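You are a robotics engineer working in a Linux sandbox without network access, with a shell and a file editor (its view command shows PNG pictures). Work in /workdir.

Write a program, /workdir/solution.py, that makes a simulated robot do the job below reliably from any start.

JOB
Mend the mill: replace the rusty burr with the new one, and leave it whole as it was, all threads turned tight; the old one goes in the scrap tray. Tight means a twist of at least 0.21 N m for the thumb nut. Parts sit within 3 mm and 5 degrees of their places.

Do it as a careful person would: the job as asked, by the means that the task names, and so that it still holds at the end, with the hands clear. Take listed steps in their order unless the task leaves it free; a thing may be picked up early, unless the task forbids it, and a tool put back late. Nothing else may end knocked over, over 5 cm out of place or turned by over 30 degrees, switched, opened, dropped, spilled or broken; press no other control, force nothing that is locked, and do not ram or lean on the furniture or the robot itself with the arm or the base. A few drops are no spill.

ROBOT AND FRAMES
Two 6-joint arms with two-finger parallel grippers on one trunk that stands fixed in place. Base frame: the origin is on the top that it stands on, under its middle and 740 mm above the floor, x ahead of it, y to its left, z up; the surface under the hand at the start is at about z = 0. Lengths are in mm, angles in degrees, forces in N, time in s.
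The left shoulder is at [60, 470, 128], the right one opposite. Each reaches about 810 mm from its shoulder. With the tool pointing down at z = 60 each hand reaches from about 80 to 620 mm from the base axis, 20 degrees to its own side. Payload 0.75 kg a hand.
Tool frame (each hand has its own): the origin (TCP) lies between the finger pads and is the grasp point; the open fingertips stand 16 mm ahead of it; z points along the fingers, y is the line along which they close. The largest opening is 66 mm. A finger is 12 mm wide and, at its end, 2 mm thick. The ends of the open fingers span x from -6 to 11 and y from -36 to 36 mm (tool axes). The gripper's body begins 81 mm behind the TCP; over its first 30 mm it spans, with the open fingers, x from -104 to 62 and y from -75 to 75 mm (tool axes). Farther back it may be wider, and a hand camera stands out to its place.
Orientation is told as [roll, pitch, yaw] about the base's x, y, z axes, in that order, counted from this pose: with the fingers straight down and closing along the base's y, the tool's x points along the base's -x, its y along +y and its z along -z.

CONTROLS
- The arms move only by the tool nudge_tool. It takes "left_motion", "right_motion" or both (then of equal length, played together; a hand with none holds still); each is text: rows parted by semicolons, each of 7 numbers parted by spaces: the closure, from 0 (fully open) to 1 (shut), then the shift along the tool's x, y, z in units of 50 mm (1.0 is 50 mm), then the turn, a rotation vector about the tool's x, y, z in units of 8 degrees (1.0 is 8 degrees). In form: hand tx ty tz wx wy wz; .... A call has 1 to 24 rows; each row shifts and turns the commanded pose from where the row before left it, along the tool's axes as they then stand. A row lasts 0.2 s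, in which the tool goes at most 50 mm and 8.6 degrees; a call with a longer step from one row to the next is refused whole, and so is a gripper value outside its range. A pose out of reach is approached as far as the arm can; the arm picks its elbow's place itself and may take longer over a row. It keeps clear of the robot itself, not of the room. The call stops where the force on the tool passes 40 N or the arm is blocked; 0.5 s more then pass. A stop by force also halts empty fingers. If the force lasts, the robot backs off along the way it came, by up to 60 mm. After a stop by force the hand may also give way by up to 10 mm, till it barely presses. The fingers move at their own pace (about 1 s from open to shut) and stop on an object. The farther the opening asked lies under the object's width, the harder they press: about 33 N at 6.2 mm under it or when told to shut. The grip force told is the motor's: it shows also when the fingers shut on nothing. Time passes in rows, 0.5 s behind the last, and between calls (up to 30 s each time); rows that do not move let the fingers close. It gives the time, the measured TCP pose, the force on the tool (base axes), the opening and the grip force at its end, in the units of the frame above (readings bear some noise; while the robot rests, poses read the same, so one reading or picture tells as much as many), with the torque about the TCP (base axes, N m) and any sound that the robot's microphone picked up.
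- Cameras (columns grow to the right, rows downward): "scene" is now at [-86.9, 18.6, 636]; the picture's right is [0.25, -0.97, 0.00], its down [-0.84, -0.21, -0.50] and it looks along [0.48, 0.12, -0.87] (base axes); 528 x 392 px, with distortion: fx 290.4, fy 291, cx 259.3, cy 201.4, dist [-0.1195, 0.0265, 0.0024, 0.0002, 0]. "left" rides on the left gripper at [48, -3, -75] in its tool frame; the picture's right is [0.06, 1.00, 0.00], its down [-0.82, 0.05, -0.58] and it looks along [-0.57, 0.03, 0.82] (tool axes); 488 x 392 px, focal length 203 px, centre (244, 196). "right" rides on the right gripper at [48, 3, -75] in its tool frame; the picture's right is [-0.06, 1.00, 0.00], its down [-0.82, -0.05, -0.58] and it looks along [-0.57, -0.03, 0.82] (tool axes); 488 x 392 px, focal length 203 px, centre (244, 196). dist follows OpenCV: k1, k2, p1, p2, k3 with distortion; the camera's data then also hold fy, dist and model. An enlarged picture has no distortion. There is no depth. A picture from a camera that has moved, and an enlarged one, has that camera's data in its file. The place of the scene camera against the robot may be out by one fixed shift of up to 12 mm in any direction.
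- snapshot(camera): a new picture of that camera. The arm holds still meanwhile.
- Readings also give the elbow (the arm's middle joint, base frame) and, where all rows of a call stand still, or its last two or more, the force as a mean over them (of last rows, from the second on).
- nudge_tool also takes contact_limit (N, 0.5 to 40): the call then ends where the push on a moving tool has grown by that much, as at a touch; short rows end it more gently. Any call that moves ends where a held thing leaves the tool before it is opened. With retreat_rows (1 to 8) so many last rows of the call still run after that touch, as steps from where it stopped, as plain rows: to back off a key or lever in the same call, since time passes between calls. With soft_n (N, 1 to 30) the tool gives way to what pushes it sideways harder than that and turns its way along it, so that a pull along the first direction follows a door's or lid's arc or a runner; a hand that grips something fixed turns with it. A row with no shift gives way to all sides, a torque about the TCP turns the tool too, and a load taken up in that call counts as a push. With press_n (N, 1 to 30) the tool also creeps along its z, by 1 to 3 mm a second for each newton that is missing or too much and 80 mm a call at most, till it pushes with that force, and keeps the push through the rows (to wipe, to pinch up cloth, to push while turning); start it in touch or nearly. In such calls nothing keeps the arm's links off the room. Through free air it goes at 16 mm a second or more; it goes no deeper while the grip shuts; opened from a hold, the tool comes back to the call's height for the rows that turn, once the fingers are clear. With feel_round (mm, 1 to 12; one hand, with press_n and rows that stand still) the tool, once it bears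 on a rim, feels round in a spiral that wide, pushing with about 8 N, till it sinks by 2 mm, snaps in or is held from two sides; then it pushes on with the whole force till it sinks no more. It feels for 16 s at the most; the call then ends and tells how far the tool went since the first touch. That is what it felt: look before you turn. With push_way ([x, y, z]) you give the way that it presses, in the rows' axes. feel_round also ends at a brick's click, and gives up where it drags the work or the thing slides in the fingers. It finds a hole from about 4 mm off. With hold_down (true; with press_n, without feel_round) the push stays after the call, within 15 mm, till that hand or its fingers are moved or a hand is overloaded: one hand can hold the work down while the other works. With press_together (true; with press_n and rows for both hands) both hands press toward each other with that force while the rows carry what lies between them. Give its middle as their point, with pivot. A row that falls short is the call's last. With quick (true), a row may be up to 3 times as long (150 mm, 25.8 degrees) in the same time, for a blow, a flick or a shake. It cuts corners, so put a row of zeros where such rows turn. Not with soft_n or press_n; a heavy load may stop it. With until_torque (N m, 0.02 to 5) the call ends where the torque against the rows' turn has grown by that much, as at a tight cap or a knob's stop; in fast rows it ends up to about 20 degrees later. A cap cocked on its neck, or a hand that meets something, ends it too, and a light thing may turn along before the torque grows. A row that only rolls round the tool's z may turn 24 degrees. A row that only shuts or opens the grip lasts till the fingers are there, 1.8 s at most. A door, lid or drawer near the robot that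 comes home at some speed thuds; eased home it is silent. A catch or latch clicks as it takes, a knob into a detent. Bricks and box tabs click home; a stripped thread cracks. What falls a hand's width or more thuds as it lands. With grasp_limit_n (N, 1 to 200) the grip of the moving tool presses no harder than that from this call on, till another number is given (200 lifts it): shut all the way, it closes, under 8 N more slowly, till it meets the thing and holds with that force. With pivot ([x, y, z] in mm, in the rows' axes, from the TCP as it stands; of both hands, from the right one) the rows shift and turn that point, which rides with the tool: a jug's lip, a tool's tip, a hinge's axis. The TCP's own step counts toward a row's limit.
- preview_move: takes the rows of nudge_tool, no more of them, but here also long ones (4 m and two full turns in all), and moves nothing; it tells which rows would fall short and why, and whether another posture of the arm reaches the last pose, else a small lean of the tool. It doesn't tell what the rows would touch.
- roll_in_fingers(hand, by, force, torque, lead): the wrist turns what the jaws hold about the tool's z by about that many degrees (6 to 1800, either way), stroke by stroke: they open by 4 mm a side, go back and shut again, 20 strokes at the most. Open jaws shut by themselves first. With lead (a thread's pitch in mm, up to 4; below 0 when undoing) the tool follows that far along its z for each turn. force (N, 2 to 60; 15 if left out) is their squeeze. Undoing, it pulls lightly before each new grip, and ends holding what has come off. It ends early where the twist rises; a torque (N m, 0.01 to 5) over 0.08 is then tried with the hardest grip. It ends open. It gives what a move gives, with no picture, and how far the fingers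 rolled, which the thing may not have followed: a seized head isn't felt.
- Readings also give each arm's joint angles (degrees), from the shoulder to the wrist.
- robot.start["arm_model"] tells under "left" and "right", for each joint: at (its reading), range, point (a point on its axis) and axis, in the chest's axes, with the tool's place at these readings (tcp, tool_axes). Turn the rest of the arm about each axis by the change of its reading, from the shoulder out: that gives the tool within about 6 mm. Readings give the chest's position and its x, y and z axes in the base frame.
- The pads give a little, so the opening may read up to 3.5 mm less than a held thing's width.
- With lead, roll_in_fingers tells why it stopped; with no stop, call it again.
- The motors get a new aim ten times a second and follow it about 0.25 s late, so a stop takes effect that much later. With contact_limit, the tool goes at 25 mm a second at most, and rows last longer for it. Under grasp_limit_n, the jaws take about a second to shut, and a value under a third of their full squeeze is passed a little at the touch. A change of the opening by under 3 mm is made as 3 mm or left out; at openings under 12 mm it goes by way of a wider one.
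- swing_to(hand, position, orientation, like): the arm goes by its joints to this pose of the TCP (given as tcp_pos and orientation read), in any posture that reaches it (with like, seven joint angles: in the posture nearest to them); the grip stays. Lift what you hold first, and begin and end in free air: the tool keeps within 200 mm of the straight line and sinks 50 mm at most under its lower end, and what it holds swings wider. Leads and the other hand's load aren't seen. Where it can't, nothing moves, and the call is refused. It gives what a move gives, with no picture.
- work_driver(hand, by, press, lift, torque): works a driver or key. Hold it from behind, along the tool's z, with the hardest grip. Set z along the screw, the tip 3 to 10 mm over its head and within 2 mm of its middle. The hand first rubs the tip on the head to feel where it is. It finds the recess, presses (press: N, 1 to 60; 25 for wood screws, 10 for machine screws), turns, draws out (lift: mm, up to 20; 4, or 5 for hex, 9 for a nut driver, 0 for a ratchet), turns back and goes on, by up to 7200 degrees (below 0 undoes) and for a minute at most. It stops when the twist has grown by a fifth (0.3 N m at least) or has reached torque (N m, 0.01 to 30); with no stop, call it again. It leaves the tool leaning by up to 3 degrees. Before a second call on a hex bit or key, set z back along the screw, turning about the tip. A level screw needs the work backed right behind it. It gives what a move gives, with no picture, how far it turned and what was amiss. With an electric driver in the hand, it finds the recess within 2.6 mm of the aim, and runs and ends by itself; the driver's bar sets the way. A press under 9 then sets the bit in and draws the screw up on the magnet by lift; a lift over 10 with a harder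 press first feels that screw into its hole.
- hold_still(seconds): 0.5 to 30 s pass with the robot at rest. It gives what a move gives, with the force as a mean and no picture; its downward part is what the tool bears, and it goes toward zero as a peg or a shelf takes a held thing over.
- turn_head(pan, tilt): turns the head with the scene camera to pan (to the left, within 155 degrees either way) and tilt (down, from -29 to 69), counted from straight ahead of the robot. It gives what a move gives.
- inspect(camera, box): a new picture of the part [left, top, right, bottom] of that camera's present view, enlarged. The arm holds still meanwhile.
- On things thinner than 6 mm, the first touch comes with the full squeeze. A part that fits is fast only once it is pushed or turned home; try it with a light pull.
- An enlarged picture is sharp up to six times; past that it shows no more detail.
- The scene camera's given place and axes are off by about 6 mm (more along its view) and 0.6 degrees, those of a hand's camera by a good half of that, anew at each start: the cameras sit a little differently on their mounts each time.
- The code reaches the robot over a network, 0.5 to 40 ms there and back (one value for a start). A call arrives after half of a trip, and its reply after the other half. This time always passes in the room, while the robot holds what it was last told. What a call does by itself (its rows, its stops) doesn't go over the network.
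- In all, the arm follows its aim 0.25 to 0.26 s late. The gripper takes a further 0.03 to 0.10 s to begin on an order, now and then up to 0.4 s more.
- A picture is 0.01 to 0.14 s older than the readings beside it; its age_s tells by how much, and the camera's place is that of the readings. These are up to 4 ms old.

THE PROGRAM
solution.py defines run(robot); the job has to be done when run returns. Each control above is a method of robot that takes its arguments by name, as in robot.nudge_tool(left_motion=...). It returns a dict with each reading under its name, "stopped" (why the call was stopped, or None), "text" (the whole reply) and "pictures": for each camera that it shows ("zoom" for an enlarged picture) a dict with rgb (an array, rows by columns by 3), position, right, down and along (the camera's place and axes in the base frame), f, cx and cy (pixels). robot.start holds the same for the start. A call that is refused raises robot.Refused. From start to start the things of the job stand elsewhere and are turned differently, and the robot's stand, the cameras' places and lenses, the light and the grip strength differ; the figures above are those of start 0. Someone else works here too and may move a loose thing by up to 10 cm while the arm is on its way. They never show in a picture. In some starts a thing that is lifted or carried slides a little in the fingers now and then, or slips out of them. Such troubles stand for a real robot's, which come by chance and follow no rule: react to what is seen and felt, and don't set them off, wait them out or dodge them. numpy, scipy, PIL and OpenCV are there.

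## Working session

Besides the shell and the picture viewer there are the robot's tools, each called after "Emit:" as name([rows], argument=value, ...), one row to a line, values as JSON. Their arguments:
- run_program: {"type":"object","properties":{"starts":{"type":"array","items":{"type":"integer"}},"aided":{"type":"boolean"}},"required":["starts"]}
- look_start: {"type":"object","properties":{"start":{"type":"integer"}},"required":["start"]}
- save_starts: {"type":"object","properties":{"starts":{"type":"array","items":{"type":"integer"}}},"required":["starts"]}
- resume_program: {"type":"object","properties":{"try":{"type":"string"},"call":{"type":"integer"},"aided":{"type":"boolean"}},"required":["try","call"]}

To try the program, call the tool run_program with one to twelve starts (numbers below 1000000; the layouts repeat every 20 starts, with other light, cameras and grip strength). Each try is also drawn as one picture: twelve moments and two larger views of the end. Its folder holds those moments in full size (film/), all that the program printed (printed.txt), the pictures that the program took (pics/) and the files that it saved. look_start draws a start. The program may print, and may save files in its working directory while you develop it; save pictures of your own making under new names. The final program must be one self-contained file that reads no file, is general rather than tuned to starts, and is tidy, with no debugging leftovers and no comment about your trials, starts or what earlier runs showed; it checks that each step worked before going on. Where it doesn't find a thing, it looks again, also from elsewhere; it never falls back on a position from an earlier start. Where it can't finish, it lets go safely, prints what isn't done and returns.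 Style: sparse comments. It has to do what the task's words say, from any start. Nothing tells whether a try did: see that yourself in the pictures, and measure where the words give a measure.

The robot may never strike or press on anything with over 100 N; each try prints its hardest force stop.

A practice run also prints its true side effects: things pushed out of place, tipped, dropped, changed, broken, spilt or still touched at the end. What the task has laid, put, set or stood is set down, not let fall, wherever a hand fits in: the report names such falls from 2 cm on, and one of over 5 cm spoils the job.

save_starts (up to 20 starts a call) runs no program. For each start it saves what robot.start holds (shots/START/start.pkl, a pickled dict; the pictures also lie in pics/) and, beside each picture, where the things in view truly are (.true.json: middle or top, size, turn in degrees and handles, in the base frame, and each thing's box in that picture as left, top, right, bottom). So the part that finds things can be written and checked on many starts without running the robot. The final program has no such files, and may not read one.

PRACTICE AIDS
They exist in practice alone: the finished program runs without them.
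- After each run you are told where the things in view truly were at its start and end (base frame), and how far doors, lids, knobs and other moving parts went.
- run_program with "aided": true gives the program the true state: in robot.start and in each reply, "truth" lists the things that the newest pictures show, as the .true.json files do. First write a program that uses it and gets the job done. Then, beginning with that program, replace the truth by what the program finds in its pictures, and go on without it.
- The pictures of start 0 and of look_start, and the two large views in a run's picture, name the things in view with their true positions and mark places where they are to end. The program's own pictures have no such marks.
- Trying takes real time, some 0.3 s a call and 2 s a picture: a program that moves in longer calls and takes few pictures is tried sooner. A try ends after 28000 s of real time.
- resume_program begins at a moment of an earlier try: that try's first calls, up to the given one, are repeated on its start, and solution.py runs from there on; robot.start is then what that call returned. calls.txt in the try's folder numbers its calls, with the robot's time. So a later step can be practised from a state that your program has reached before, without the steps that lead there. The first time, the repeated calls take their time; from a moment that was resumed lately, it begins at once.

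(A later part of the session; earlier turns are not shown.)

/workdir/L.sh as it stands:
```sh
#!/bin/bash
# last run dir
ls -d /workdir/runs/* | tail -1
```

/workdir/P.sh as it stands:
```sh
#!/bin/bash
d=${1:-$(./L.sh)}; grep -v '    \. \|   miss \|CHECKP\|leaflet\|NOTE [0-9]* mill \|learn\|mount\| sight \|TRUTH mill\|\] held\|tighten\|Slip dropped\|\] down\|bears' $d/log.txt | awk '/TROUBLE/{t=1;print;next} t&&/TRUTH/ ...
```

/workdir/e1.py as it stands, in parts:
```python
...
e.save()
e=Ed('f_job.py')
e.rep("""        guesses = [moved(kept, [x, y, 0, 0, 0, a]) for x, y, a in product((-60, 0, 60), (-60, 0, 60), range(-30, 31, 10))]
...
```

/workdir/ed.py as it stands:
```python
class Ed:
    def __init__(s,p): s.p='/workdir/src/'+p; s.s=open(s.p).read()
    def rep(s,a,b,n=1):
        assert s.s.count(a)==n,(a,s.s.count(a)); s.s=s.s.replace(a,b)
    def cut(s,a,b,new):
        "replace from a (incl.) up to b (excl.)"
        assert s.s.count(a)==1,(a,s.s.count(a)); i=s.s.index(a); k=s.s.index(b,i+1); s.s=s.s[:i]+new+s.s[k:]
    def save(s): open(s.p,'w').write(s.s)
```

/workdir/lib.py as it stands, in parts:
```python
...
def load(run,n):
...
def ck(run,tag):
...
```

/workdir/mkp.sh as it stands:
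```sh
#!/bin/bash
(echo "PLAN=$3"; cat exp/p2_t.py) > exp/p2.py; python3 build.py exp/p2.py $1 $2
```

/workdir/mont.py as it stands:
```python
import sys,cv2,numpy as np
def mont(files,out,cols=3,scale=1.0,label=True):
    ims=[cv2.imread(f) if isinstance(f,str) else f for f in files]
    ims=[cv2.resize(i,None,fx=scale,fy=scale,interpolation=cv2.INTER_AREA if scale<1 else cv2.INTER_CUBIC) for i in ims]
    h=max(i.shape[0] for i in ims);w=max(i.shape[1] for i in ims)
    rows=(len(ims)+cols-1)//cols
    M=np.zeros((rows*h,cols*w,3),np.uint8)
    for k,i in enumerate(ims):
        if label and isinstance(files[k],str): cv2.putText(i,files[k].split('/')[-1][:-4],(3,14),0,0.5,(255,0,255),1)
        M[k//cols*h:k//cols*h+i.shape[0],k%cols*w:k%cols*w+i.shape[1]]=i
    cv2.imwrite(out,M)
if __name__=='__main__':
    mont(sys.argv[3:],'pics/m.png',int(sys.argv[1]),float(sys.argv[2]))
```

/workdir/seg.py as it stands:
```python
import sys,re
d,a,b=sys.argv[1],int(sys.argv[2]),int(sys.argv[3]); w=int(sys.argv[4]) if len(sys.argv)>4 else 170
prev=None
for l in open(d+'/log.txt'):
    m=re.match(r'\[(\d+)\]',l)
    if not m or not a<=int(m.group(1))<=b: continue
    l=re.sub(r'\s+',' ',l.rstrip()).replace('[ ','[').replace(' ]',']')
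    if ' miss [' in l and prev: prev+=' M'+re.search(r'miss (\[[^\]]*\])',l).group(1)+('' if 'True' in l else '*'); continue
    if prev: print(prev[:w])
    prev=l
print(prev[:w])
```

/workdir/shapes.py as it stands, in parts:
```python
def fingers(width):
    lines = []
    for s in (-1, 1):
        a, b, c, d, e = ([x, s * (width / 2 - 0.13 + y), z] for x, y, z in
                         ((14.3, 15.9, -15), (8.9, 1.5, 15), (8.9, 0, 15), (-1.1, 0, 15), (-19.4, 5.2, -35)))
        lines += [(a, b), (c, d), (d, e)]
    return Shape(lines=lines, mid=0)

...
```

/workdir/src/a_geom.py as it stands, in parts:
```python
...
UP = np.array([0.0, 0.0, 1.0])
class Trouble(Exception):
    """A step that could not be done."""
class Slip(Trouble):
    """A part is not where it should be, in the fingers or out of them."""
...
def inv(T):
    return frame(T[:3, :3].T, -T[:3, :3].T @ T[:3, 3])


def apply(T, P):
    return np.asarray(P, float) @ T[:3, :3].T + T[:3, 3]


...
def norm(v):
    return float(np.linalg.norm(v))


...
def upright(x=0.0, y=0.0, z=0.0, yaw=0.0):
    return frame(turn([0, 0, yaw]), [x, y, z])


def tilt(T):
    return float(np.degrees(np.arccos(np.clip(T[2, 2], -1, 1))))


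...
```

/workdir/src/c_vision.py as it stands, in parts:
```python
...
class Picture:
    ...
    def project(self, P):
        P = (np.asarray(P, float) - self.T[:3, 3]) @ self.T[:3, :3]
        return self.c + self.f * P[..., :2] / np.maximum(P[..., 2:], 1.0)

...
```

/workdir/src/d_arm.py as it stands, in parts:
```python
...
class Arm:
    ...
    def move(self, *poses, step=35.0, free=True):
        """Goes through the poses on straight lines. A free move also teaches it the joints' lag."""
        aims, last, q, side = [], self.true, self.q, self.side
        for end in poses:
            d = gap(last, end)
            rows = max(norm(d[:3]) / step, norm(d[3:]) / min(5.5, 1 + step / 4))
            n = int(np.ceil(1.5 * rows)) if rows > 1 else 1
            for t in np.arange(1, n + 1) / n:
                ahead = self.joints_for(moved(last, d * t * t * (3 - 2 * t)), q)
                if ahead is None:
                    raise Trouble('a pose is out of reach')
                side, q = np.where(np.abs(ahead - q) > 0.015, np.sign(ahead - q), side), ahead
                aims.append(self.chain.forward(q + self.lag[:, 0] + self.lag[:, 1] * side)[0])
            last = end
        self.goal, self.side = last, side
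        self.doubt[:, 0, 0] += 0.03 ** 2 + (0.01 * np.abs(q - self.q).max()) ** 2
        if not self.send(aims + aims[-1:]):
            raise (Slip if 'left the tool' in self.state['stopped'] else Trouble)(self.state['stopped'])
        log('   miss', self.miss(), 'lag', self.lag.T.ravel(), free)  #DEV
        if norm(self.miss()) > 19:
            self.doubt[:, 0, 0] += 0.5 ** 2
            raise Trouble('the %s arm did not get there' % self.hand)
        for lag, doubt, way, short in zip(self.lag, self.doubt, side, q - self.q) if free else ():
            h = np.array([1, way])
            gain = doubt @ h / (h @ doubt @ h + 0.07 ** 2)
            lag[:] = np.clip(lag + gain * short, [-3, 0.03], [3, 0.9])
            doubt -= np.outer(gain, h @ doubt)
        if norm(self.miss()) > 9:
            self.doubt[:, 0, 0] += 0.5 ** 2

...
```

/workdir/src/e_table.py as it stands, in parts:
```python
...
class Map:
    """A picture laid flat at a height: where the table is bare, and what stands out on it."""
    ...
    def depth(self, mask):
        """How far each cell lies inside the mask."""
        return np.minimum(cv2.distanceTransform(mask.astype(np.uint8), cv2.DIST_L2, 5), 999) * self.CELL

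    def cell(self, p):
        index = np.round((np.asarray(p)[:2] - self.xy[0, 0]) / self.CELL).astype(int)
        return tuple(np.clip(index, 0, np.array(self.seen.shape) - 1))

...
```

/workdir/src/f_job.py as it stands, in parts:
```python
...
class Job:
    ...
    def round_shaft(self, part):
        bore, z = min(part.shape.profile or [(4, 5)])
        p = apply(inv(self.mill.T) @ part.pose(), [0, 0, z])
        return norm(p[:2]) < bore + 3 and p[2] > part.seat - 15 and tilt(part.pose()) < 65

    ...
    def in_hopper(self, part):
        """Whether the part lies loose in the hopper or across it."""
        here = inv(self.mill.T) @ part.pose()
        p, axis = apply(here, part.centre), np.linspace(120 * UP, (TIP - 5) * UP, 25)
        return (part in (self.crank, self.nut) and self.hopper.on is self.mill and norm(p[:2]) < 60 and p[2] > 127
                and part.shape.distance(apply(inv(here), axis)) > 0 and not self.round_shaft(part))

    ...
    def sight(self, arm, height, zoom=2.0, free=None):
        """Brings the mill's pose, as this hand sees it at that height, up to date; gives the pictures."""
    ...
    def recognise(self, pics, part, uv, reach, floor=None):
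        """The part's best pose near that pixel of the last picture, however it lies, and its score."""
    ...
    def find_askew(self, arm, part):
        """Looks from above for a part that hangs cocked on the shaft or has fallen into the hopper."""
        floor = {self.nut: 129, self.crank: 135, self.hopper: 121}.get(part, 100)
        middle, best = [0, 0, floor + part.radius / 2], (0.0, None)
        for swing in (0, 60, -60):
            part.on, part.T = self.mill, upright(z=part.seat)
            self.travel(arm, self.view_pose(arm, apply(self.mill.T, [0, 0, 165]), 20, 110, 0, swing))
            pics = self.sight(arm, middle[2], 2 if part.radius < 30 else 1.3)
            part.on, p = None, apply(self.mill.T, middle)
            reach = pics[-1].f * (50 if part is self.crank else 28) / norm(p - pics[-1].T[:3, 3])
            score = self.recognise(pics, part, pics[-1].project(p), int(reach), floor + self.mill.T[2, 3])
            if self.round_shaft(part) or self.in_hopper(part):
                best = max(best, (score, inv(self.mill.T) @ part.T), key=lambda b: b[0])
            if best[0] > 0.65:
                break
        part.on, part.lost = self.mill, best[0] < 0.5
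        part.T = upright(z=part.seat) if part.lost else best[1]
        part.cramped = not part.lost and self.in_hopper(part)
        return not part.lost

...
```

View /workdir/pics/m.png

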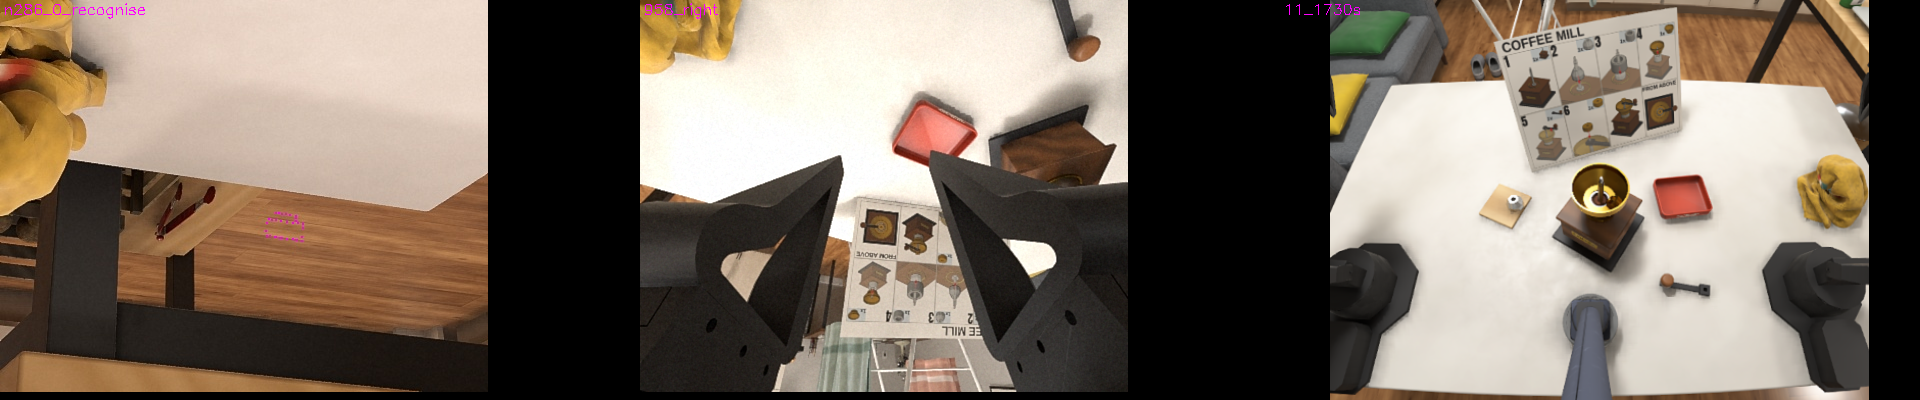

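```bash
cd /workdir && cat src/e_table.py; cat src/c_vision.py | sed -n 1,250p
```

```text
# ---------------------------------------------------------------- the table, seen from above

class Map:
    """A picture laid flat at a height: where the table is bare, and what stands out on it."""

    CELL = 3.0

    def __init__(self, pic, z=0.0):
        self.xy = np.stack(np.meshgrid(np.arange(-200, 700, self.CELL), np.arange(-800, 800, self.CELL),
                                       indexing='ij'), -1)
        uv = pic.project(np.dstack([self.xy, np.full(self.xy.shape[:2], z)])).astype(np.float32)
        self.seen = pic.inside(uv) & (cv2.remap(pic.rgb.max(2), uv, None, cv2.INTER_NEAREST) > 0)
        rgb = cv2.remap(pic.img, uv, None, cv2.INTER_LINEAR)
        self.hue, self.colour, self.light = shades(rgb / white_of(rgb[self.seen]))
        steep = cv2.morphologyEx(self.light, cv2.MORPH_GRADIENT, np.ones((3, 3)))
        self.bare = self.seen & (self.colour < 0.16) & (self.light > 0.5) & (steep < 0.09)
        self.room = self.depth(self.bare)
        self.top = self.depth(self.depth(self.room < 45) < 45 + 150) > 150

    def depth(self, mask):
        """How far each cell lies inside the mask."""
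        return np.minimum(cv2.distanceTransform(mask.astype(np.uint8), cv2.DIST_L2, 5), 999) * self.CELL

    def cell(self, p):
        index = np.round((np.asarray(p)[:2] - self.xy[0, 0]) / self.CELL).astype(int)
        return tuple(np.clip(index, 0, np.array(self.seen.shape) - 1))

    def tinted(self, tint):
        return self.seen & tinted((self.hue, self.colour, self.light), tint)

    def tray(self):
        mask = cv2.morphologyEx(self.tinted(RED).astype(np.uint8), cv2.MORPH_CLOSE, np.ones((5, 5)))
        _, label, stats, _ = cv2.connectedComponentsWithStats(mask)
        for k in np.flatnonzero(stats[:, cv2.CC_STAT_AREA] * self.CELL ** 2 > 7000):
            centre, size, yaw = cv2.minAreaRect(self.xy[label == k].astype(np.float32))
            if abs(max(size) - 122) < 18 and abs(min(size) - 102) < 18:
                return upright(*centre, 0, yaw + 90 * (size[0] < size[1]))
        return None

    def blobs(self, tint, radius):
        """Scores and places, best first, where a patch of that tint and size stands out."""
        mask = self.tinted(tint) & (self.room < 6)
        half = int(2 * radius / self.CELL)
        r = np.hypot(*np.mgrid[-half:half + 1, -half:half + 1]) * self.CELL / radius
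        inner, outer = r < 0.9, (r > 1.4) & (r < 2)
        score = cv2.filter2D(mask.astype(np.float32), -1, inner / inner.sum())
        score -= cv2.filter2D((mask | (self.light < 0.3)).astype(np.float32), -1, 1.2 * outer / outer.sum())
        found = []
        while score.max() > 0.1 and len(found) < 40:
            peak = np.unravel_index(score.argmax(), score.shape)
            found.append((float(score[peak]), self.xy[peak]))
            cv2.circle(score, (int(peak[1]), int(peak[0])), half, 0, -1)
        return found


# ---------------------------------------------------------------- vision

# A tint is a range of hue, of saturation and of brightness, against the table's white.
STEEL = (-180, 180), (0, 0.22), (0.2, 0.85)
BRASS = (28, 62), (0.35, 2), (0.25, 9)
RUST = (5, 32), (0.35, 2), (0.15, 0.9)
WOOD = (0, 40), (0.25, 2), (0.15, 0.9)
IRON = (-180, 180), (0, 0.3), (0, 0.45)
RED = (-14, 14), (0.22, 2), (0.3, 9)


def white_of(pixels):
    light = pixels.min(1)
    return np.median(pixels[light >= np.percentile(light, 65)], 0)


def shades(rgb):
    hue, colour, light = cv2.split(cv2.cvtColor(rgb.astype(np.float32), cv2.COLOR_RGB2HSV))
    return wrap(hue), colour, light


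def tinted(values, tint):
    return np.all([(low <= value) & (value <= high) for value, (low, high) in zip(values, tint)], 0)


class Thing:
    """A shape with its pose on another thing, in a hand or in the room."""

    def __init__(self, name, shape, T, on=None):
        self.name, self.shape, self.T, self.on = name, shape, T, on
        self.matches = np.zeros(0)

    def pose(self):
        return self.T if self.on is None else self.on.pose() @ self.T

    def put_on(self, on):
        self.T = self.pose() if on is None else inv(on.pose()) @ self.pose()
        self.on = on


class Picture:
    def __init__(self, data, T=None, white=None):
        self.rgb = data['rgb']
        self.h, self.w = self.rgb.shape[:2]
        self.f, self.c = data['f'], np.array([data['cx'], data['cy']]) - 0.5
        if data.get('dist') is not None:
            K = np.array([[self.f, 0, self.c[0]], [0, data.get('fy', self.f), self.c[1]], [0, 0, 1]])
            plain = np.array([[self.f, 0, self.c[0]], [0, self.f, self.c[1]], [0, 0, 1]])
            self.rgb = cv2.undistort(self.rgb, K, np.array(data['dist'], float), None, plain)
        axes = np.array([data['right'], data['down'], data['along']], float).T
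        self.T = frame(Rotation.from_matrix(axes).as_matrix(), data['position']) if T is None else T
        self.img = cv2.GaussianBlur(self.rgb.astype(np.float32), (0, 0), 0.8)
        self.white = white_of(self.img.reshape(-1, 3)) if white is None else white
        self.maps = {}

    def project(self, P):
        P = (np.asarray(P, float) - self.T[:3, 3]) @ self.T[:3, :3]
        return self.c + self.f * P[..., :2] / np.maximum(P[..., 2:], 1.0)

    def ray(self, uv):
        return self.T[:3, :3] @ unit(np.r_[uv - self.c, self.f])

    def on_level(self, uv, z):
        d = self.ray(uv)
        return self.T[:3, 3] + d * (z - self.T[2, 3]) / min(d[2], -1e-3)

    def inside(self, uv, margin=3):
        return (uv > margin).all(-1) & (uv < [self.w - 1 - margin, self.h - 1 - margin]).all(-1)

    def box_round(self, P, zoom):
        half = np.array([self.w, self.h]) / zoom / 2
        uv = np.clip(self.project(P), half, [self.w, self.h] - half)
        return [int(round(v)) for v in (*(uv - half), *(uv + half))]

    def outline(self, things, others=()):
        """Rows of thing number, point on the thing, pixel and edge normal for the edges in view."""
        bodies = [(t.shape, t.pose()) for t in (*things, *(o for o in others if o not in things))]
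        out = []
        for i, (shape, T) in enumerate(bodies[:len(things)]):
            eye = apply(inv(T), self.T[:3, 3])
            E = shape.edges(eye, self.f / max(norm(eye - [0, 0, shape.mid]), 60))
            E = E[self.inside(self.project(apply(T, E[:, :3])))]
            for other, To in bodies:
                E = E[~other.hides(apply(inv(To), self.T[:3, 3]), apply(inv(To) @ T, E[:, :3]))]
            E = E[np.sort(np.unique(self.project(apply(T, E[:, :3])) // 4 @ [1, 1000], return_index=True)[1])]
            uv = self.project(apply(T, E[:, :3]))
            along = unit(self.project(apply(T, E[:, :3] + 0.1 * E[:, 3:])) - uv)
            out.append(np.c_[np.full(len(E), i), E[:, :3], uv, along[:, 1], -along[:, 0]])
        return np.vstack(out)

    def likeness(self, part, others):
        """How sure the part's last fit is: by its edges, the colour within them and how much of it shows."""
        S = self.outline([part], others)
        if len(S) < 12:
            return 0.0
        uv, n = S[:, 4:6], S[:, 6:8]
        inward = n * np.sign(((self.project(apply(part.pose(), part.centre)) - uv) * n).sum(1, keepdims=True))
        colour, shows = self.share_of(part.tint, [uv + 3 * inward, uv + 7 * inward]), len(S) / len(self.outline([part]))
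        wood = self.share_of(WOOD, [self.project(apply(part.pose(), part.knob))]) if len(part.knob) else 1
        DEV['cs'] = colour, shows, share(part), wood  #DEV
        return share(part) * min(1, 0.4 + colour) * min(1, 0.3 + shows) * min(1, 0.65 + 0.7 * wood)

    def share_of(self, tint, pixels):
        colours = cv2.remap(self.img, np.float32(pixels), None, cv2.INTER_LINEAR)
        return tinted(shades(colours / self.white), tint[:2]).mean()

    def edges_across(self, S, reach):
        """Places and strengths of the edges met along each outline point's normal."""
        s = np.arange(-reach - 1, reach + 2, dtype=np.float32)
        uv, n, colour = S[:, None, 4:6], S[:, None, 6:8], 0
        for aside in (-1.5, 0, 1.5):
            xy = (uv + aside * n[..., ::-1] * [-1, 1] + s[None, :, None] * n).astype(np.float32)
            colour = colour + cv2.remap(self.img, xy[..., 0], xy[..., 1], cv2.INTER_LINEAR,
                                        borderMode=cv2.BORDER_REPLICATE) / 3
        g = np.linalg.norm(colour[:, 2:] - colour[:, :-2], axis=2) / 2
        a, b, c = g[:, :-2], g[:, 1:-1], g[:, 2:]
        peak = (b > a) & (b >= c)
        at = s[2:-2] + np.where(peak, 0.5 * (a - c) / np.minimum(a - 2 * b + c, -1e-6), 0)
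        return at, np.where(peak, b ** 2 / (b ** 2 + 16), 0)

    def edge_maps(self, blur):
        if blur not in self.maps:
            gx, gy = (cv2.Sobel(self.img, cv2.CV_32F, i, 1 - i) / 8 for i in (1, 0))
            xx, xy, yy = (gx * gx).sum(2), (gx * gy).sum(2), (gy * gy).sum(2)
            self.maps[blur] = []
            for a in np.arange(12) * np.pi / 6:
                m = np.maximum((np.cos(a) * (xx - yy) + 2 * np.sin(a) * xy) / (xx + yy + 25), 0) ** 2
                m = cv2.dilate(m.astype(np.float32), np.ones((3, 3)))
                self.maps[blur].append(cv2.GaussianBlur(m, (0, 0), blur))
        return self.maps[blur]

    def best_shift(self, S, reach, blur=1.5):
        """The shift in pixels that lays the outline best on the picture's edges, and its score."""
        if len(S) < 12:
            return np.zeros(2), 0.0
        S, size = S[::1 + len(S) // 400], 2 * reach + 1
        maps = [cv2.copyMakeBorder(m, *[reach] * 4, cv2.BORDER_CONSTANT, value=0.1) for m in self.edge_maps(blur)]
        total = np.zeros((size, size), np.float32)
        bins = np.round(np.arctan2(S[:, 7], S[:, 6]) * 12 / np.pi).astype(int) % 12
        for (u, v), b in zip(np.round(S[:, 4:6]).astype(int), bins):
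            total += maps[b][v:v + size, u:u + size]
        v, u = np.unravel_index(total.argmax(), total.shape)
        return np.array([u - reach, v - reach], float), float(total.max()) / len(S)


def seek(pic, root, things, guesses, reach, others=(), level=True, blur=1.5):
    """Poses of root, best first, from sliding each guess over the picture.

    A level search keeps the guess's height; otherwise it is swung about the camera.
    """
    kept, found = root.T, []
    base = np.eye(4) if root.on is None else root.on.pose()
    for T in guesses:
        for span in (reach, 5):
            root.T = inv(base) @ T
            shift, score = pic.best_shift(pic.outline(things, others), span, blur)
            middle = apply(T, [0, 0, root.shape.mid])
            uv = pic.project(middle)
            if level:
                T = moved(T, pic.on_level(uv + shift, middle[2]) - middle)
            else:
                R = turn(np.degrees(np.cross(pic.ray(uv), pic.ray(uv + shift))))
                T = frame(R, pic.T[:3, 3] - R @ pic.T[:3, 3]) @ T
        found.append((score, T))
    root.T = kept
    return sorted(found, key=lambda f: -f[0])


def fit(pics, free, things, others=(), widths=(4, 2.5, 1.5, 1.0)):
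    """Moves the free things (each with its spread in shift and turn) till the edges of things match.

    Returns the information matrix of the motion; each thing keeps how well its edge points matched.
    """
    start = {t: t.T for t in free}
    spread = np.concatenate([np.array(s, float) for s in free.values()])
    used = np.flatnonzero(spread)

    def place(x):
        d = np.zeros(len(spread))
        d[used] = x
        for t, step in zip(free, d.reshape(-1, 6)):
            t.T = jog(start[t], step, t.shape.mid)

    def offsets(x):
        place(x)
        poses, out = np.array([t.pose() for t in things]), []
        for pic, S in views:
            T = poses[S[:, 0].astype(int)]
            P = np.einsum('nij,nj->ni', T[:, :3, :3], S[:, 1:4]) + T[:, :3, 3]
            out.append(((pic.project(P) - S[:, 4:6]) * S[:, 6:8]).sum(1))
        return np.concatenate(out)

    x, prior = np.zeros(len(used)), np.diag(spread[used] ** -2.0)
    for width in widths:
        views = [(pic, S) for pic in pics for S in [pic.outline(things, others)] if len(S)]
        if not views:
            for t in things:
                t.matches = np.zeros(0)
            return prior
        met = [pic.edges_across(S, int(3 * width + 2)) for pic, S in views]
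        at, strength = (np.vstack([m[k] for m in met]) for k in (0, 1))
        J = np.array([offsets(x + e) for e in 1e-3 * np.eye(len(x))]).T / 1e-3
        d = np.zeros(len(at))
        for _ in range(5):
            like = strength * np.exp(-0.5 * ((at - d[:, None]) / width) ** 2)
            total = like.sum(1) + 1e-9
            weighted = J.T * total / (total + 0.15) / (4 * width ** 2)
            H = weighted @ J + prior
            step = np.linalg.solve(H, weighted @ ((like * at).sum(1) / total - d) - prior @ x)
            x, d = x + step, d + J @ step
        place(x)
    owner = np.concatenate([S[:, 0] for _, S in views])
    for i, t in enumerate(things):
        t.matches = like.max(1)[owner == i]
    return H


def refine(pics, free, things, others=(), widths=(4, 2.5, 1.5, 1.0)):
    """Like fit, but also from nearer and farther off, as edges that lie close together can be mixed up."""
    root, results = next(iter(free)), []
    base = np.eye(4) if root.on is None else root.on.pose()
    eye = apply(inv(base), pics[0].T[:3, 3])

    def attempt(poses, depth, widths):
        for thing, T in zip(free, poses):
            thing.T = T
        root.T = moved(root.T, depth * (apply(root.T, [0, 0, root.shape.mid]) - eye))
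        information = fit(pics, free, things, others, widths)
        results.append((share(*things), [t.T for t in free], [t.matches for t in things], information))

    start = [t.T for t in free]
    attempt(start, 0, widths)
    for poses, depth in [(start, 0)] + [(results[0][1], depth) for depth in (-0.018, 0.018, -0.036, 0.036)]:
        attempt(poses, depth, (1.5, 1, 1))
    _, poses, matches, information = max(results, key=lambda result: result[0])
    for thing, T in zip(free, poses):
        thing.T = T
    for thing, found in zip(things, matches):
        thing.matches = found
    return information


def share(*things):
    """The share of these things' edges that their last fit found."""
    matches = np.concatenate([t.matches for t in things])
    return float(matches.sum() / (len(matches) + 8))
```

```bash
cd /workdir && cat > t35.py <<'E'
from lib import *
ims=[]
for run,tag in ((73,'step903'),):
    j=ck(run,tag); m=j.map
    im=np.zeros(m.top.shape+(3,),np.uint8); im[m.top]=(120,60,0); im[m.bare]=(255,255,255); im[~m.seen]+=np.uint8([0,0,80])
    for p in [(611,-788),(474,650),(458,705),(515,755)]:
        c=m.cell(p); cv2.circle(im,(int(c[1]),int(c[0])),3,(0,255,0),-1); print(p,m.top[c])
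    ims.append(im[::-1,::-1])
for s in (0,7,12):
    st=pickle.load(open('shots/%d/start.pkl'%s,'rb')); m=Map(Picture(st['pictures']['scene']))
    im=np.zeros(m.top.shape+(3,),np.uint8); im[m.top]=(120,60,0); im[m.bare]=(255,255,255); im[~m.seen]+=np.uint8([0,0,80]); ims.append(im[::-1,::-1])
cv2.imwrite('pics/m.png',np.vstack([np.hstack(ims[:2]),np.hstack(ims[2:])]))
E
python3 t35.py
```

```text
(611, -788) True
(474, 650) True
(458, 705) False
(515, 755) True
```

View /workdir/pics/m.png

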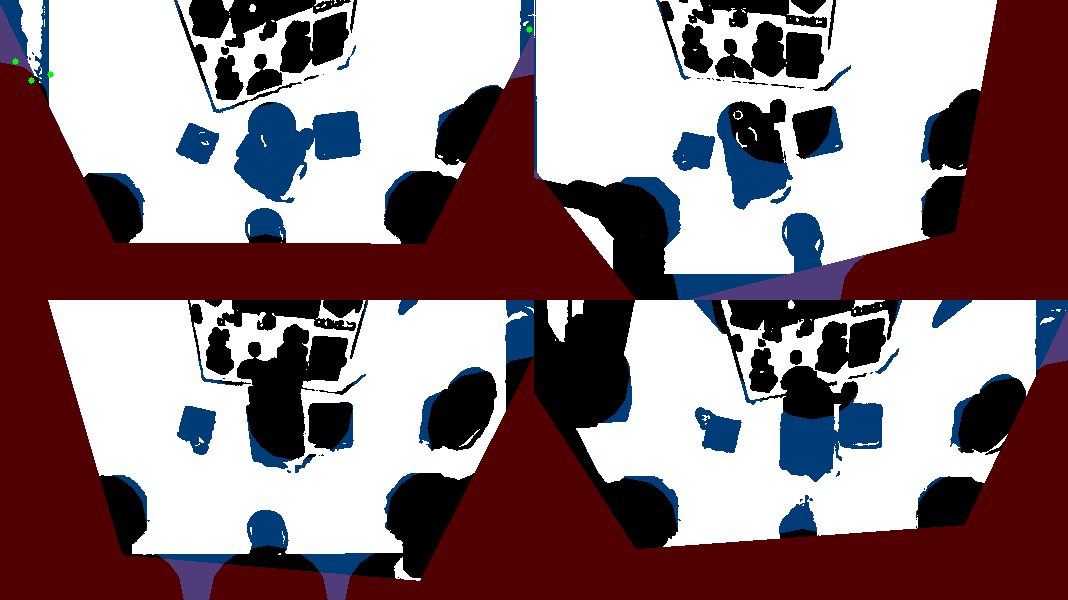

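```bash
cd /workdir && cat > /tmp/e.py <<'E'
from ed import Ed
e=Ed('e_table.py')
e.rep("""        self.top = self.depth(self.depth(self.room < 45) < 45 + 150) > 150
""","""        closed = self.depth(self.room < 45) < 45 + 150
        self.top = self.depth(np.pad(closed[1:-1, 1:-1], 1)) > 150
""")
e.save()
e=Ed('d_arm.py')
e.rep("""            raise (Slip if 'left the tool' in self.state['stopped'] else Trouble)(self.state['stopped'])
""","""            if 'left the tool' in self.state['stopped']:
                raise Slip('a part has left the %s hand' % self.hand)
            raise Trouble('the %s arm has met something' % self.hand)
""")
e.save()
e=Ed('f_job.py')
e.rep("""        middle, best = [0, 0, floor + part.radius / 2], (0.0, None)
""","""        z, reach, best = floor + part.radius / 2, {self.nut: 14, self.crank: 50}.get(part, 28), (0.0, None)
        spots = [apply(upright(yaw=a), [25, 0, z]) for a in range(0, 360, 60)] if part is self.nut else [z * UP]
""")
e.rep("""            pics = self.sight(arm, middle[2], 2 if part.radius < 30 else 1.3)
            part.on, p = None, apply(self.mill.T, middle)
            reach = pics[-1].f * (50 if part is self.crank else 28) / norm(p - pics[-1].T[:3, 3])
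            score = self.recognise(pics, part, pics[-1].project(p), int(reach), floor + self.mill.T[2, 3])
            if self.round_shaft(part) or self.in_hopper(part):
                best = max(best, (score, inv(self.mill.T) @ part.T), key=lambda b: b[0])
""","""            pics, part.on = self.sight(arm, z, 2 if part.radius < 30 else 1.3), None
            for p in apply(self.mill.T, spots):
                span = int(pics[-1].f * reach / norm(p - pics[-1].T[:3, 3]))
                score = self.recognise(pics, part, pics[-1].project(p), span, floor + self.mill.T[2, 3])
                if self.round_shaft(part) or self.in_hopper(part):
                    best = max(best, (score, inv(self.mill.T) @ part.T), key=lambda b: b[0])
""")
e.save()
E
python3 /tmp/e.py; cat > t36.py <<'E'
from lib import *
import lib,time
def note(*a,**k): pass
lib.note=note
for run,tag,ns in ((73,'step633',(137,139,141)),(73,'step440',(92,94)),(73,'step572',(122,124,126)),(72,'step183',(38,40,42)),(72,'step390',(79,81))):
    try: j=ck(run,tag)
    except Exception as e: print(run,tag,'no ck'); continue
    part=j.nut
    for n in ns:
        r=load(run,n); pics=r['P']; j.mill.T=r['poses']['mill']
        for a,f in zip(j.arms,r['fingers']): a.true=f.T; a.fingers.shape=f.shape
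        z=136; out=[]; t0=time.time(); part.on=None; part.lost=True
        for p in apply(j.mill.T,[apply(upright(yaw=a), [25, 0, z]) for a in range(0, 360, 60)]):
            span = int(pics[-1].f * 14 / norm(p - pics[-1].T[:3, 3]))
            s=j.recognise(pics, part, pics[-1].project(p), span, 129 + j.mill.T[2, 3])
            out.append((round(s,2),(apply(part.T,[0,0,8])-j.mill.T[:3,3]).round(0).tolist(),round(tilt(part.T)),bool(j.in_hopper(part))))
        tr=[t for t in r['truth'] if t['name']=='thumb nut'][0]
        print(run,n,'truth',np.array(tr['centre'])-[204,-19,0],tr['tilt'],sorted(out)[::-1][:3],'%.0fs'%(time.time()-t0))
E
ls runs/073_start1514/ | grep "ck_step\(63\|44\|57\)"; ls runs/072_start1514 | grep ck_step18; python3 t36.py
```

```text
ck_step440.bin
ck_step449.bin
ck_step572.bin
ck_step633.bin
ck_step183.bin
73 137 truth [-16. -22. 145.] 129 [(0.65, [-16.0, -23.0, 145.0], 128, True), (0.49, [-17.0, -4.0, 143.0], 7, True), (np.float64(0.39), [-9.0, 14.0, 143.0], 82, True)] 6s
73 139 truth [-16. -22. 145.] 129 [(0.66, [-16.0, -23.0, 145.0], 129, True), (np.float64(0.52), [-17.0, 2.0, 140.0], 88, True), (np.float64(0.51), [6.0, 12.0, 144.0], 92, True)] 6s
73 141 truth [-16. -22. 145.] 129 [(0.5, [-18.0, -26.0, 138.0], 14, True), (np.float64(0.39), [5.0, -15.0, 140.0], 95, True), (np.float64(0.34), [7.0, -12.0, 142.0], 91, True)] 6s
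73 92 truth [ 14.  13. 139.] 169 [(0.74, [13.0, 13.0, 134.0], 16, True), (0.72, [12.0, 12.0, 136.0], 11, True), (np.float64(0.5), [-6.0, 16.0, 142.0], 90, True)] 6s
73 94 truth [ 14.  13. 139.] 169 [(0.77, [14.0, 12.0, 136.0], 9, True), (0.72, [13.0, 12.0, 139.0], 169, True), (0.44, [6.0, 14.0, 141.0], 86, True)] 6s
73 122 truth [ -3.  13. 140.] 90 [(np.float64(0.63), [-5.0, 10.0, 141.0], 89, True), (0.49, [-4.0, 14.0, 137.0], 56, True), (0.49, [-12.0, 8.0, 144.0], 60, True)] 6s
73 124 truth [ -3.  13. 140.] 90 [(0.45, [1.0, 15.0, 143.0], 83, True), (np.float64(0.4), [15.0, 8.0, 134.0], 3, True), (np.float64(0.38), [14.0, -11.0, 137.0], 9, True)] 6s
73 126 truth [ -3.  13. 140.] 90 [(0.72, [-5.0, 10.0, 140.0], 88, True), (np.float64(0.44), [-16.0, 12.0, 147.0], 52, True), (np.float64(0.44), [-16.0, 12.0, 144.0], 55, True)] 6s
72 38 truth [  1.  18. 138.] 179 [(0.52, [-16.0, 3.0, 143.0], 61, True), (np.float64(0.38), [2.0, 17.0, 139.0], 22, True), (0.38, [-16.0, -5.0, 136.0], 4, True)] 6s
72 40 truth [  1.  18. 138.] 179 [(0.57, [1.0, 16.0, 135.0], 2, True), (0.57, [1.0, 16.0, 135.0], 2, True), (np.float64(0.45), [20.0, 3.0, 141.0], 60, True)] 6s
72 42 truth [  1.  18. 138.] 179 [(np.float64(0.56), [-1.0, 16.0, 139.0], 1, True), (np.float64(0.55), [-1.0, 16.0, 138.0], 1, True), (np.float64(0.38), [-25.0, 6.0, 141.0], 67, True)] 6s
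72 79 truth [  7. -20. 138.] 0 [(np.float64(0.49), [9.0, -17.0, 140.0], 20, True), (np.float64(0.45), [-11.0, 15.0, 143.0], 91, True), (0.45, [-20.0, -13.0, 140.0], 64, True)] 6s
72 81 truth [  7. -20. 138.] 0 [(0.86, [5.0, -17.0, 137.0], 17, True), (0.85, [6.0, -18.0, 137.0], 13, True), (np.float64(0.5), [-16.0, 6.0, 141.0], 92, True)] 6s
```

```bash
cd /workdir && cat > /tmp/e.py <<'E'
from ed import Ed
e=Ed('f_job.py')
e.rep("""        part.on, part.lost = self.mill, best[0] < 0.5
""","""        part.on, part.lost = self.mill, best[0] < (0.55 if part is self.nut else 0.5)
""")
e.save()
E
python3 /tmp/e.py; ./mkp.sh runs/058_start1514 step128 "[('crank',12,90,205,10,20),('crank',25,200,210,15,-40),('crank',6,0,202,5,0),('crank',30,300,212,15,60)]"
```

```text
['[128] CHECKPOINT step128 real 247\n']
```

Emit:
resume_program(try="058_start1514", call=128, aided=true)

```text
start 1514: the program ran to its end; ended at 650 s after 177 calls; force stops 0; side effects: none; picture: runs/074_start1514/film.png
truly, at the start (base frame, mm): coffee mill middle [204.0, -19.0, 99.0], turned -122.0 degrees; new burr middle [258.0, 172.0, 23.0], turned 141.0 degrees; ring burr middle [204.0, -19.0, 110.0], turned -122.0 degrees; bean hopper middle [204.0, -19.0, 145.0], turned -122.0 degrees; mill crank middle [182.0, -55.0, 196.0], turned -122.0 degrees; thumb nut middle [204.0, -19.0, 196.0], turned -122.0 degrees; rusty burr middle [204.0, -19.0, 111.0], turned -122.0 degrees; mill scrap top [279.0, -213.0, 4.0], turned -83.0 degrees; scrap tray middle [279.0, -213.0, 12.0], turned -83.0 degrees; coffee mill leaflet middle [516.0, -20.0, 133.0], turned -70.0 degrees; spare part board middle [260.0, 197.0, 5.0], turned -114.0 degrees
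truly, at the end (base frame, mm): coffee mill middle [204.0, -19.0, 99.0], turned -122.0 degrees; new burr middle [258.0, 172.0, 23.0], turned 141.0 degrees; ring burr middle [204.0, -19.0, 110.0], turned -122.0 degrees; bean hopper middle [204.0, -19.0, 145.0], turned -122.0 degrees; mill crank middle [324.0, -393.0, 18.0], turned 118.0 degrees; thumb nut middle [11.0, -132.0, 8.0], turned 17.0 degrees; rusty burr middle [204.0, -19.0, 111.0], turned -122.0 degrees; mill scrap top [279.0, -213.0, 4.0], turned -83.0 degrees; small yellow t-shirt middle [298.0, -611.0, 32.0], its own corners (two of the hem, then the upper outer ends) [[219.0, -615.0, 1.0], [291.0, -607.0, 1.0], [347.0, -709.0, 1.0], [244.0, -534.0, 1.0]], the middle of its top edge [382.0, -633.0, 5.0], 21% lying open; scrap tray middle [279.0, -213.0, 12.0], turned -83.0 degrees; spare part board middle [260.0, 197.0, 5.0], turned -114.0 degrees
dropped 3
the crank is out of reach
dropped 2
the crank is out of reach
the right arm fell short
the right arm did not get there
the right arm did not get there
the right arm did not get there
the right arm did not get there
the right arm did not get there
Not done: the new burr is not in its place; the ring burr is not in its place; the hopper is not in its place; the crank is not in its place; the thumb nut is not in its place; the thumb nut is not tight; the rusty burr is not seen in the scrap tray
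```

```bash
cd /workdir; ./P.sh runs/074_start1514 130 | grep -v "TRUTH \(rusty\|new\|ring\|nut\|hopper\)" | head -70
```

```text
[134] DROPPED crank 12 90 205 10 20
[134] TRUTH crank [94.0, -232.0, 14.0] 105.00 72
[141] 20 inspect crank 0.43 0.30 [0.43 -0.71 177.71 -4.09 -1.03 10.5] False
[141] TRUTH crank [94.0, -232.0, 14.0] 105.00 72
   (2 low)
[151] 26 recognise crank 0.54 [273.3 95.32 149.79] 112.08 
   (1 low)
[157] 29 recognise crank 0.46 [106.31 -17.96 15.46] 73.86 
[158] 30 recognise crank 0.48 [84.77 -18.86 105.67] 75.23 
[159] 31 recognise crank 0.48 [105.2 -19.63 16.06] 74.81 
[162] 32 recognise crank 0.57 [96.94 -263.62 12.84] 73.13 
[163] 33 recognise crank 0.58 [96.88 -263.46 13.08] 72.75 
[164] 34 recognise crank 0.59 [104.76 -22.61 14.82] 72.26 
[164] TROUBLE Awkward the crank is out of reach crank
   (1 low)
[169] 37 recognise crank 0.46 [170.8 80.21 14.64] 70.82 
[170] 38 recognise crank 0.47 [172.53 86.29 11.93] 70.61 
[171] 39 recognise crank 0.45 [105.26 -22.49 14.93] 71.88 
   (1 low)
[175] 41 recognise crank 0.55 [97.42 -264.21 14.31] 73.56 
[176] 42 recognise crank 0.56 [97.58 -264.47 13.67] 73.42 
[181] 43 locate crank 0.80 [102.31 -270.35 9.79] 71.54
[184] 44 locate crank 0.81 [102.2 -270.71 9.84] 71.87
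[188] TRUTH crank [94.0, -233.0, 14.0] 105.00 72
[203] TRUTH crank [373.0, -394.0, 18.0] -119.00 0
[207] 45 locate crank 0.81 [407.37 -346.09 0.74] 0.51
[212] TRUTH crank [373.0, -394.0, 18.0] -119.00 0
[213] RESULT ok crank 7
[223] DROPPED crank 25 200 210 15 -40
[223] TRUTH crank [-91.0, -86.0, 14.0] -85.00 72
[229] 48 inspect crank 0.46 0.31 [-1.44 0.88 198.46 -2.54 0.5 15.18] False
[229] TRUTH crank [-91.0, -86.0, 14.0] -85.00 72
   (2 low)
[239] 54 recognise crank 0.55 [270.16 94.33 154.92] 112.97 
[244] 56 recognise crank 0.59 [100.45 -29.67 15.33] 72.07 
   (1 low)
[246] 58 recognise crank 0.58 [107.93 -17.86 14.67] 72.06 
[247] 59 recognise crank 0.57 [104.93 -23.55 14.11] 71.70 
[247] TROUBLE Awkward the crank is out of reach crank
   (1 low)
[252] 62 recognise crank 0.47 [108.03 -18.42 13.35] 72.25 
[253] 63 recognise crank 0.48 [171.71 87.43 14.58] 72.61 
   (1 low)
[257] 65 recognise crank 0.45 [101.53 -28.21 14.46] 72.59 
[258] 66 recognise crank 0.49 [108.93 -16.88 14.05] 72.21 
[259] 67 recognise crank 0.48 [171.42 87.17 14.8] 72.07 
   (2 low)
[264] 70 recognise crank 0.47 [245.69 -244.06 3.41] 6.36 
[267] 71 recognise crank 0.48 [-74.36 -28.73 13.19] 71.37 
   (5 low)
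[277] 77 recognise crank 0.72 [-66.52 -33.96 12.08] 70.09 
[279] TROUBLE Short the right arm fell short crank
[286] 78 locate crank 0.81 [-63.47 -35.48 8.76] 71.93
[289] 79 locate crank 0.80 [-63.18 -35.58 8.88] 72.35
[292] TRUTH crank [-90.0, -86.0, 14.0] -85.00 72
[296] TROUBLE Trouble the right arm did not get there crank
[298] TROUBLE Trouble the right arm did not get there crank
[299] TROUBLE Trouble the right arm did not get there crank
```

```bash
cd /workdir && d=runs/074_start1514; python3 seg.py 74 277 305 200 | cut -c1-230 | grep -v TRUTH | head -60; python3 mont.py 4 0.9 $d/n026_0* $d/n034_0* $d/n033_0* $d/n077_0* 
```

```text
Traceback (most recent call last):
  File "/workdir/seg.py", line 4, in <module>
    for l in open(d+'/log.txt'):
             ~~~~^^^^^^^^^^^^^^
FileNotFoundError: [Errno 2] No such file or directory: '74/log.txt'
```

View /workdir/pics/m.png

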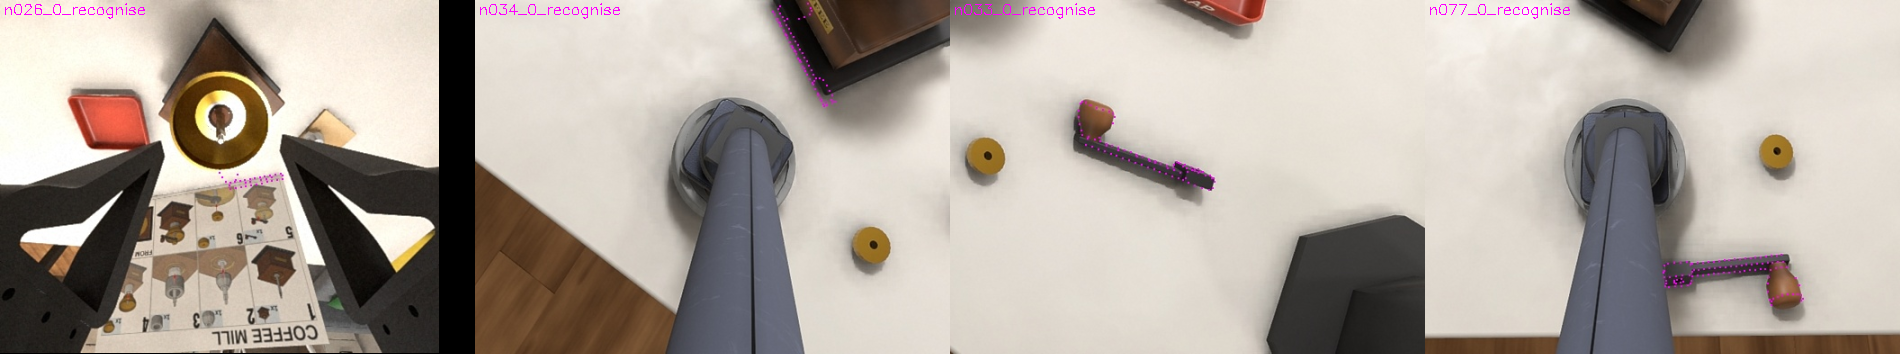

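```bash
cd /workdir && python3 seg.py runs/074_start1514 277 305 200 | cut -c1-210 | grep -v TRUTH | head -50
```

```text
[277] NOTE 77 recognise crank 0.72 [-66.52 -33.96 12.08] 70.09 [(0.42, 73), (np.float64(0.21), 169), (0.72, 70), (np.float64(-0.05), 155), (np.float64(0.25), 67), (np.float64(0.27), 2), (0.39, 171), (
[277] CHECKPOINT step277 real 804
[278] . r 579.50 [104.14 -309.02 266.33] [10.5 10. -81.8] F [-0.3 -0.7 2.4] tw 0.01 w 43.00 0.10
[279] . r 580.30 [98.33 -303.09 264.44] [11.3 9.8 -82.6] F [3.1 -2.3 -2.4] tw -0.21 w 43.00 0.10 right hand out of reach, approached as far as the arm can: row 1 (row 1: joint 6 at its end (1 is at th
[279] TROUBLE Short the right arm fell short crank
[279] CHECKPOINT step279 real 812
[280] . r 581.70 [101.33 -291.78 269.64] [11. 9.9 -84.4] F [-0.9 -2.8 -3.7] tw -0.01 w 43.00 0.00 M[1.04 2.74 -0.07 0.07 0.33 -1.72]
[281] . r 587.10 [30.64 -232.39 259.05] [2.7 -11.9 3.2] F [2. -3.2 -3.9] tw -0.01 w 43.00 0.00
[282] . r 592.40 [-21.54 -190.58 252.75] [-15.5 -6.2 69.8] F [2.5 -4. -4.6] tw 0.02 w 43.00 0.00
[283] . r 597.80 [-106.39 -119.49 240.12] [-0.7 25.4 177.] F [5. -6.8 -3.] tw -0.01 w 43.00 0.10
[284] . r 600.70 [-111.9 -118.02 81.63] [0.7 25.9 -178.8] F [-0.9 0.5 3.] tw 0.01 w 43.00 0.10 M[1.19 4.8 7.97 0.12 0.34 -0.1]
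[286] NOTE 78 locate crank 0.81 [-63.47 -35.48 8.76] 71.93
[287] . r 602.10 [-111.84 -125.08 67.47] [-0.8 28.1 -179.2] F [0.3 0.2 3.6] tw 0.01 w 43.00 0.10 M[-0. 0.48 0.41 0.23 0.14 0.2]
[289] NOTE 79 locate crank 0.80 [-63.18 -35.58 8.88] 72.35
[290] . r 604.50 [-94.74 -122.21 32.57] [-0.1 28.9 -179.] F [-1.2 1.3 3.3] tw -0.03 w 43.00 0.10 M[-1.06 -0.31 1.75 -0.22 -0.15 0.37]
[291] . r 606.20 [-87.68 -121.55 18.74] [-0.1 29. -179.4] F [-1.6 0.5 3.1] tw -0.02 w 43.00 0.10 M[-0.35 -0.81 0.33 -0.28 -0.19 0.01]
[292] . r 607.60 [-86.54 -121.02 18.35] [-0.1 28.9 -179.6] F [-0.9 0.8 5.2] tw -0.01 w 24.40 33.60
[293] . r 609.30 [-85.45 -120.67 47.48] [0.3 29.1 -179.4] F [-0.4 1.7 -6.] tw -0.00 w 24.40 32.80 M[1.09 0.35 -0.86 -0.2 -0.37 -0.07]
[293] CHECKPOINT step293 real 845
[294] . r 614.80 [12.61 -167.58 253.22] [-15.2 19.5 144.4] F [-3.4 6.4 3.2] tw 0.01 w 24.40 33.10
[295] . r 620.10 [334.7 -332.82 251.42] [0.5 -24.8 34.4] F [-3.9 -0.6 -3.7] tw -0.00 w 24.40 33.20
[296] . r 624.20 [345.6 -345.41 50.82] [4.9 -25.4 24.7] F [0.8 0. 3.1] tw -0.01 w 24.40 33.10 M[-21.57 -2.62 -14.63 -0.36 2.51 -0.94]
[296] TROUBLE Trouble the right arm did not get there crank
[296] CHECKPOINT step296 real 862
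[297] . r 629.60 [345.67 -344.72 52.31] [4.8 -25.7 24.7] F [0.3 -1.1 2.8] tw -0.04 w 24.40 32.90
[298] . r 630.40 [345.57 -344.72 52.11] [4.8 -25.7 24.7] F [0. -0.8 3.7] tw -0.05 w 24.40 32.50 M[-21.6 -1.93 -13.34 -0.28 2.19 -0.97]
[298] TROUBLE Trouble the right arm did not get there crank
[298] CHECKPOINT step298 real 870
[299] . r 635.80 [346.06 -342.84 50.9] [4.9 -25.6 24.7] F [0. 0. 2.9] tw -0.05 w 24.40 32.60 M[-21.11 -0.05 -14.55 -0.22 2.32 -0.91]
[299] TROUBLE Trouble the right arm did not get there crank
[300] . r 641.20 [346.49 -344.82 51.57] [4.9 -25.5 24.5] F [0.7 -0.1 3.] tw -0.03 w 24.40 33.10
[301] . r 641.90 [346.09 -344.83 51.07] [4.9 -25.5 24.5] F [0.5 -0.8 3.4] tw -0.08 w 24.40 33.00 M[-21.09 -2.04 -14.38 -0.28 2.41 -1.12]
[302] . r 642.90 [324.82 -347.37 36.78] [5. -23.5 24.5] F [6.5 0.8 0.3] tw -0.18 w 24.40 32.40 M[-21.26 -2.54 -11.79 -0.66 1.83 0.09]*
[303] . r 644.00 [324.13 -347.29 36.55] [5.6 -23.3 23.2] F [4.2 -0.1 -0.8] tw 0.06 w 38.40 0.10
[304] . r 648.80 [283.17 -468.49 285.14] [1.5 5.8 -3.] F [-2.8 0.5 -4.] tw -0.03 w 38.40 0.00 M[-6.92 1.48 -14.86 -0.08 2.11 -1.44]
[305] . l 649.70 [300.2 470. 324.8] [0.2 0.5 -0.1] F [0.1 -0.6 -0.8] tw -0.00 w 66.00 0.00
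```

```bash
cd /workdir && grep -h "out of reach, appro" runs/07[04]*/log.txt runs/06*/log.txt | cut -c100-420 | sort | uniq | head -5; sed -n '278,281p' runs/074_start1514/calls.txt | cut -c1-300; grep -l swing_to exp/*.py | head; grep -c "out of reach, appro" runs/05[0-9]*/log.txt | grep -v ":0" | head -20
```

```text
 33.20 right hand out of reach, approached as far as the arm can: row 7 (row 7: joint 5 at its end (1 is at the shoulder); short by 3.0 mm and 2.0 degrees)
 right hand out of reach, approached as far as the arm can: row 8 (row 8: the arm would meet the robot's body; short by 24.0 mm and 0.0 degrees)
.10 right hand out of reach, approached as far as the arm can: row 1 (row 1: the arm would meet the robot's body; short by 5.0 mm and 1.0 degrees)
0 right hand out of reach, approached as far as the arm can: row 3 (row 3: the arm would meet the robot's body; short by 5.0 mm and 0.0 degrees)
0.00 right hand out of reach, approached as far as the arm can: row 3 (row 3: the arm would meet the robot's body; short by 22.0 mm and 0.0 degrees)
278 579.5 s nudge_tool
279 580.3 s nudge_tool
280 581.7 s nudge_tool
281 587.1 s nudge_tool
```

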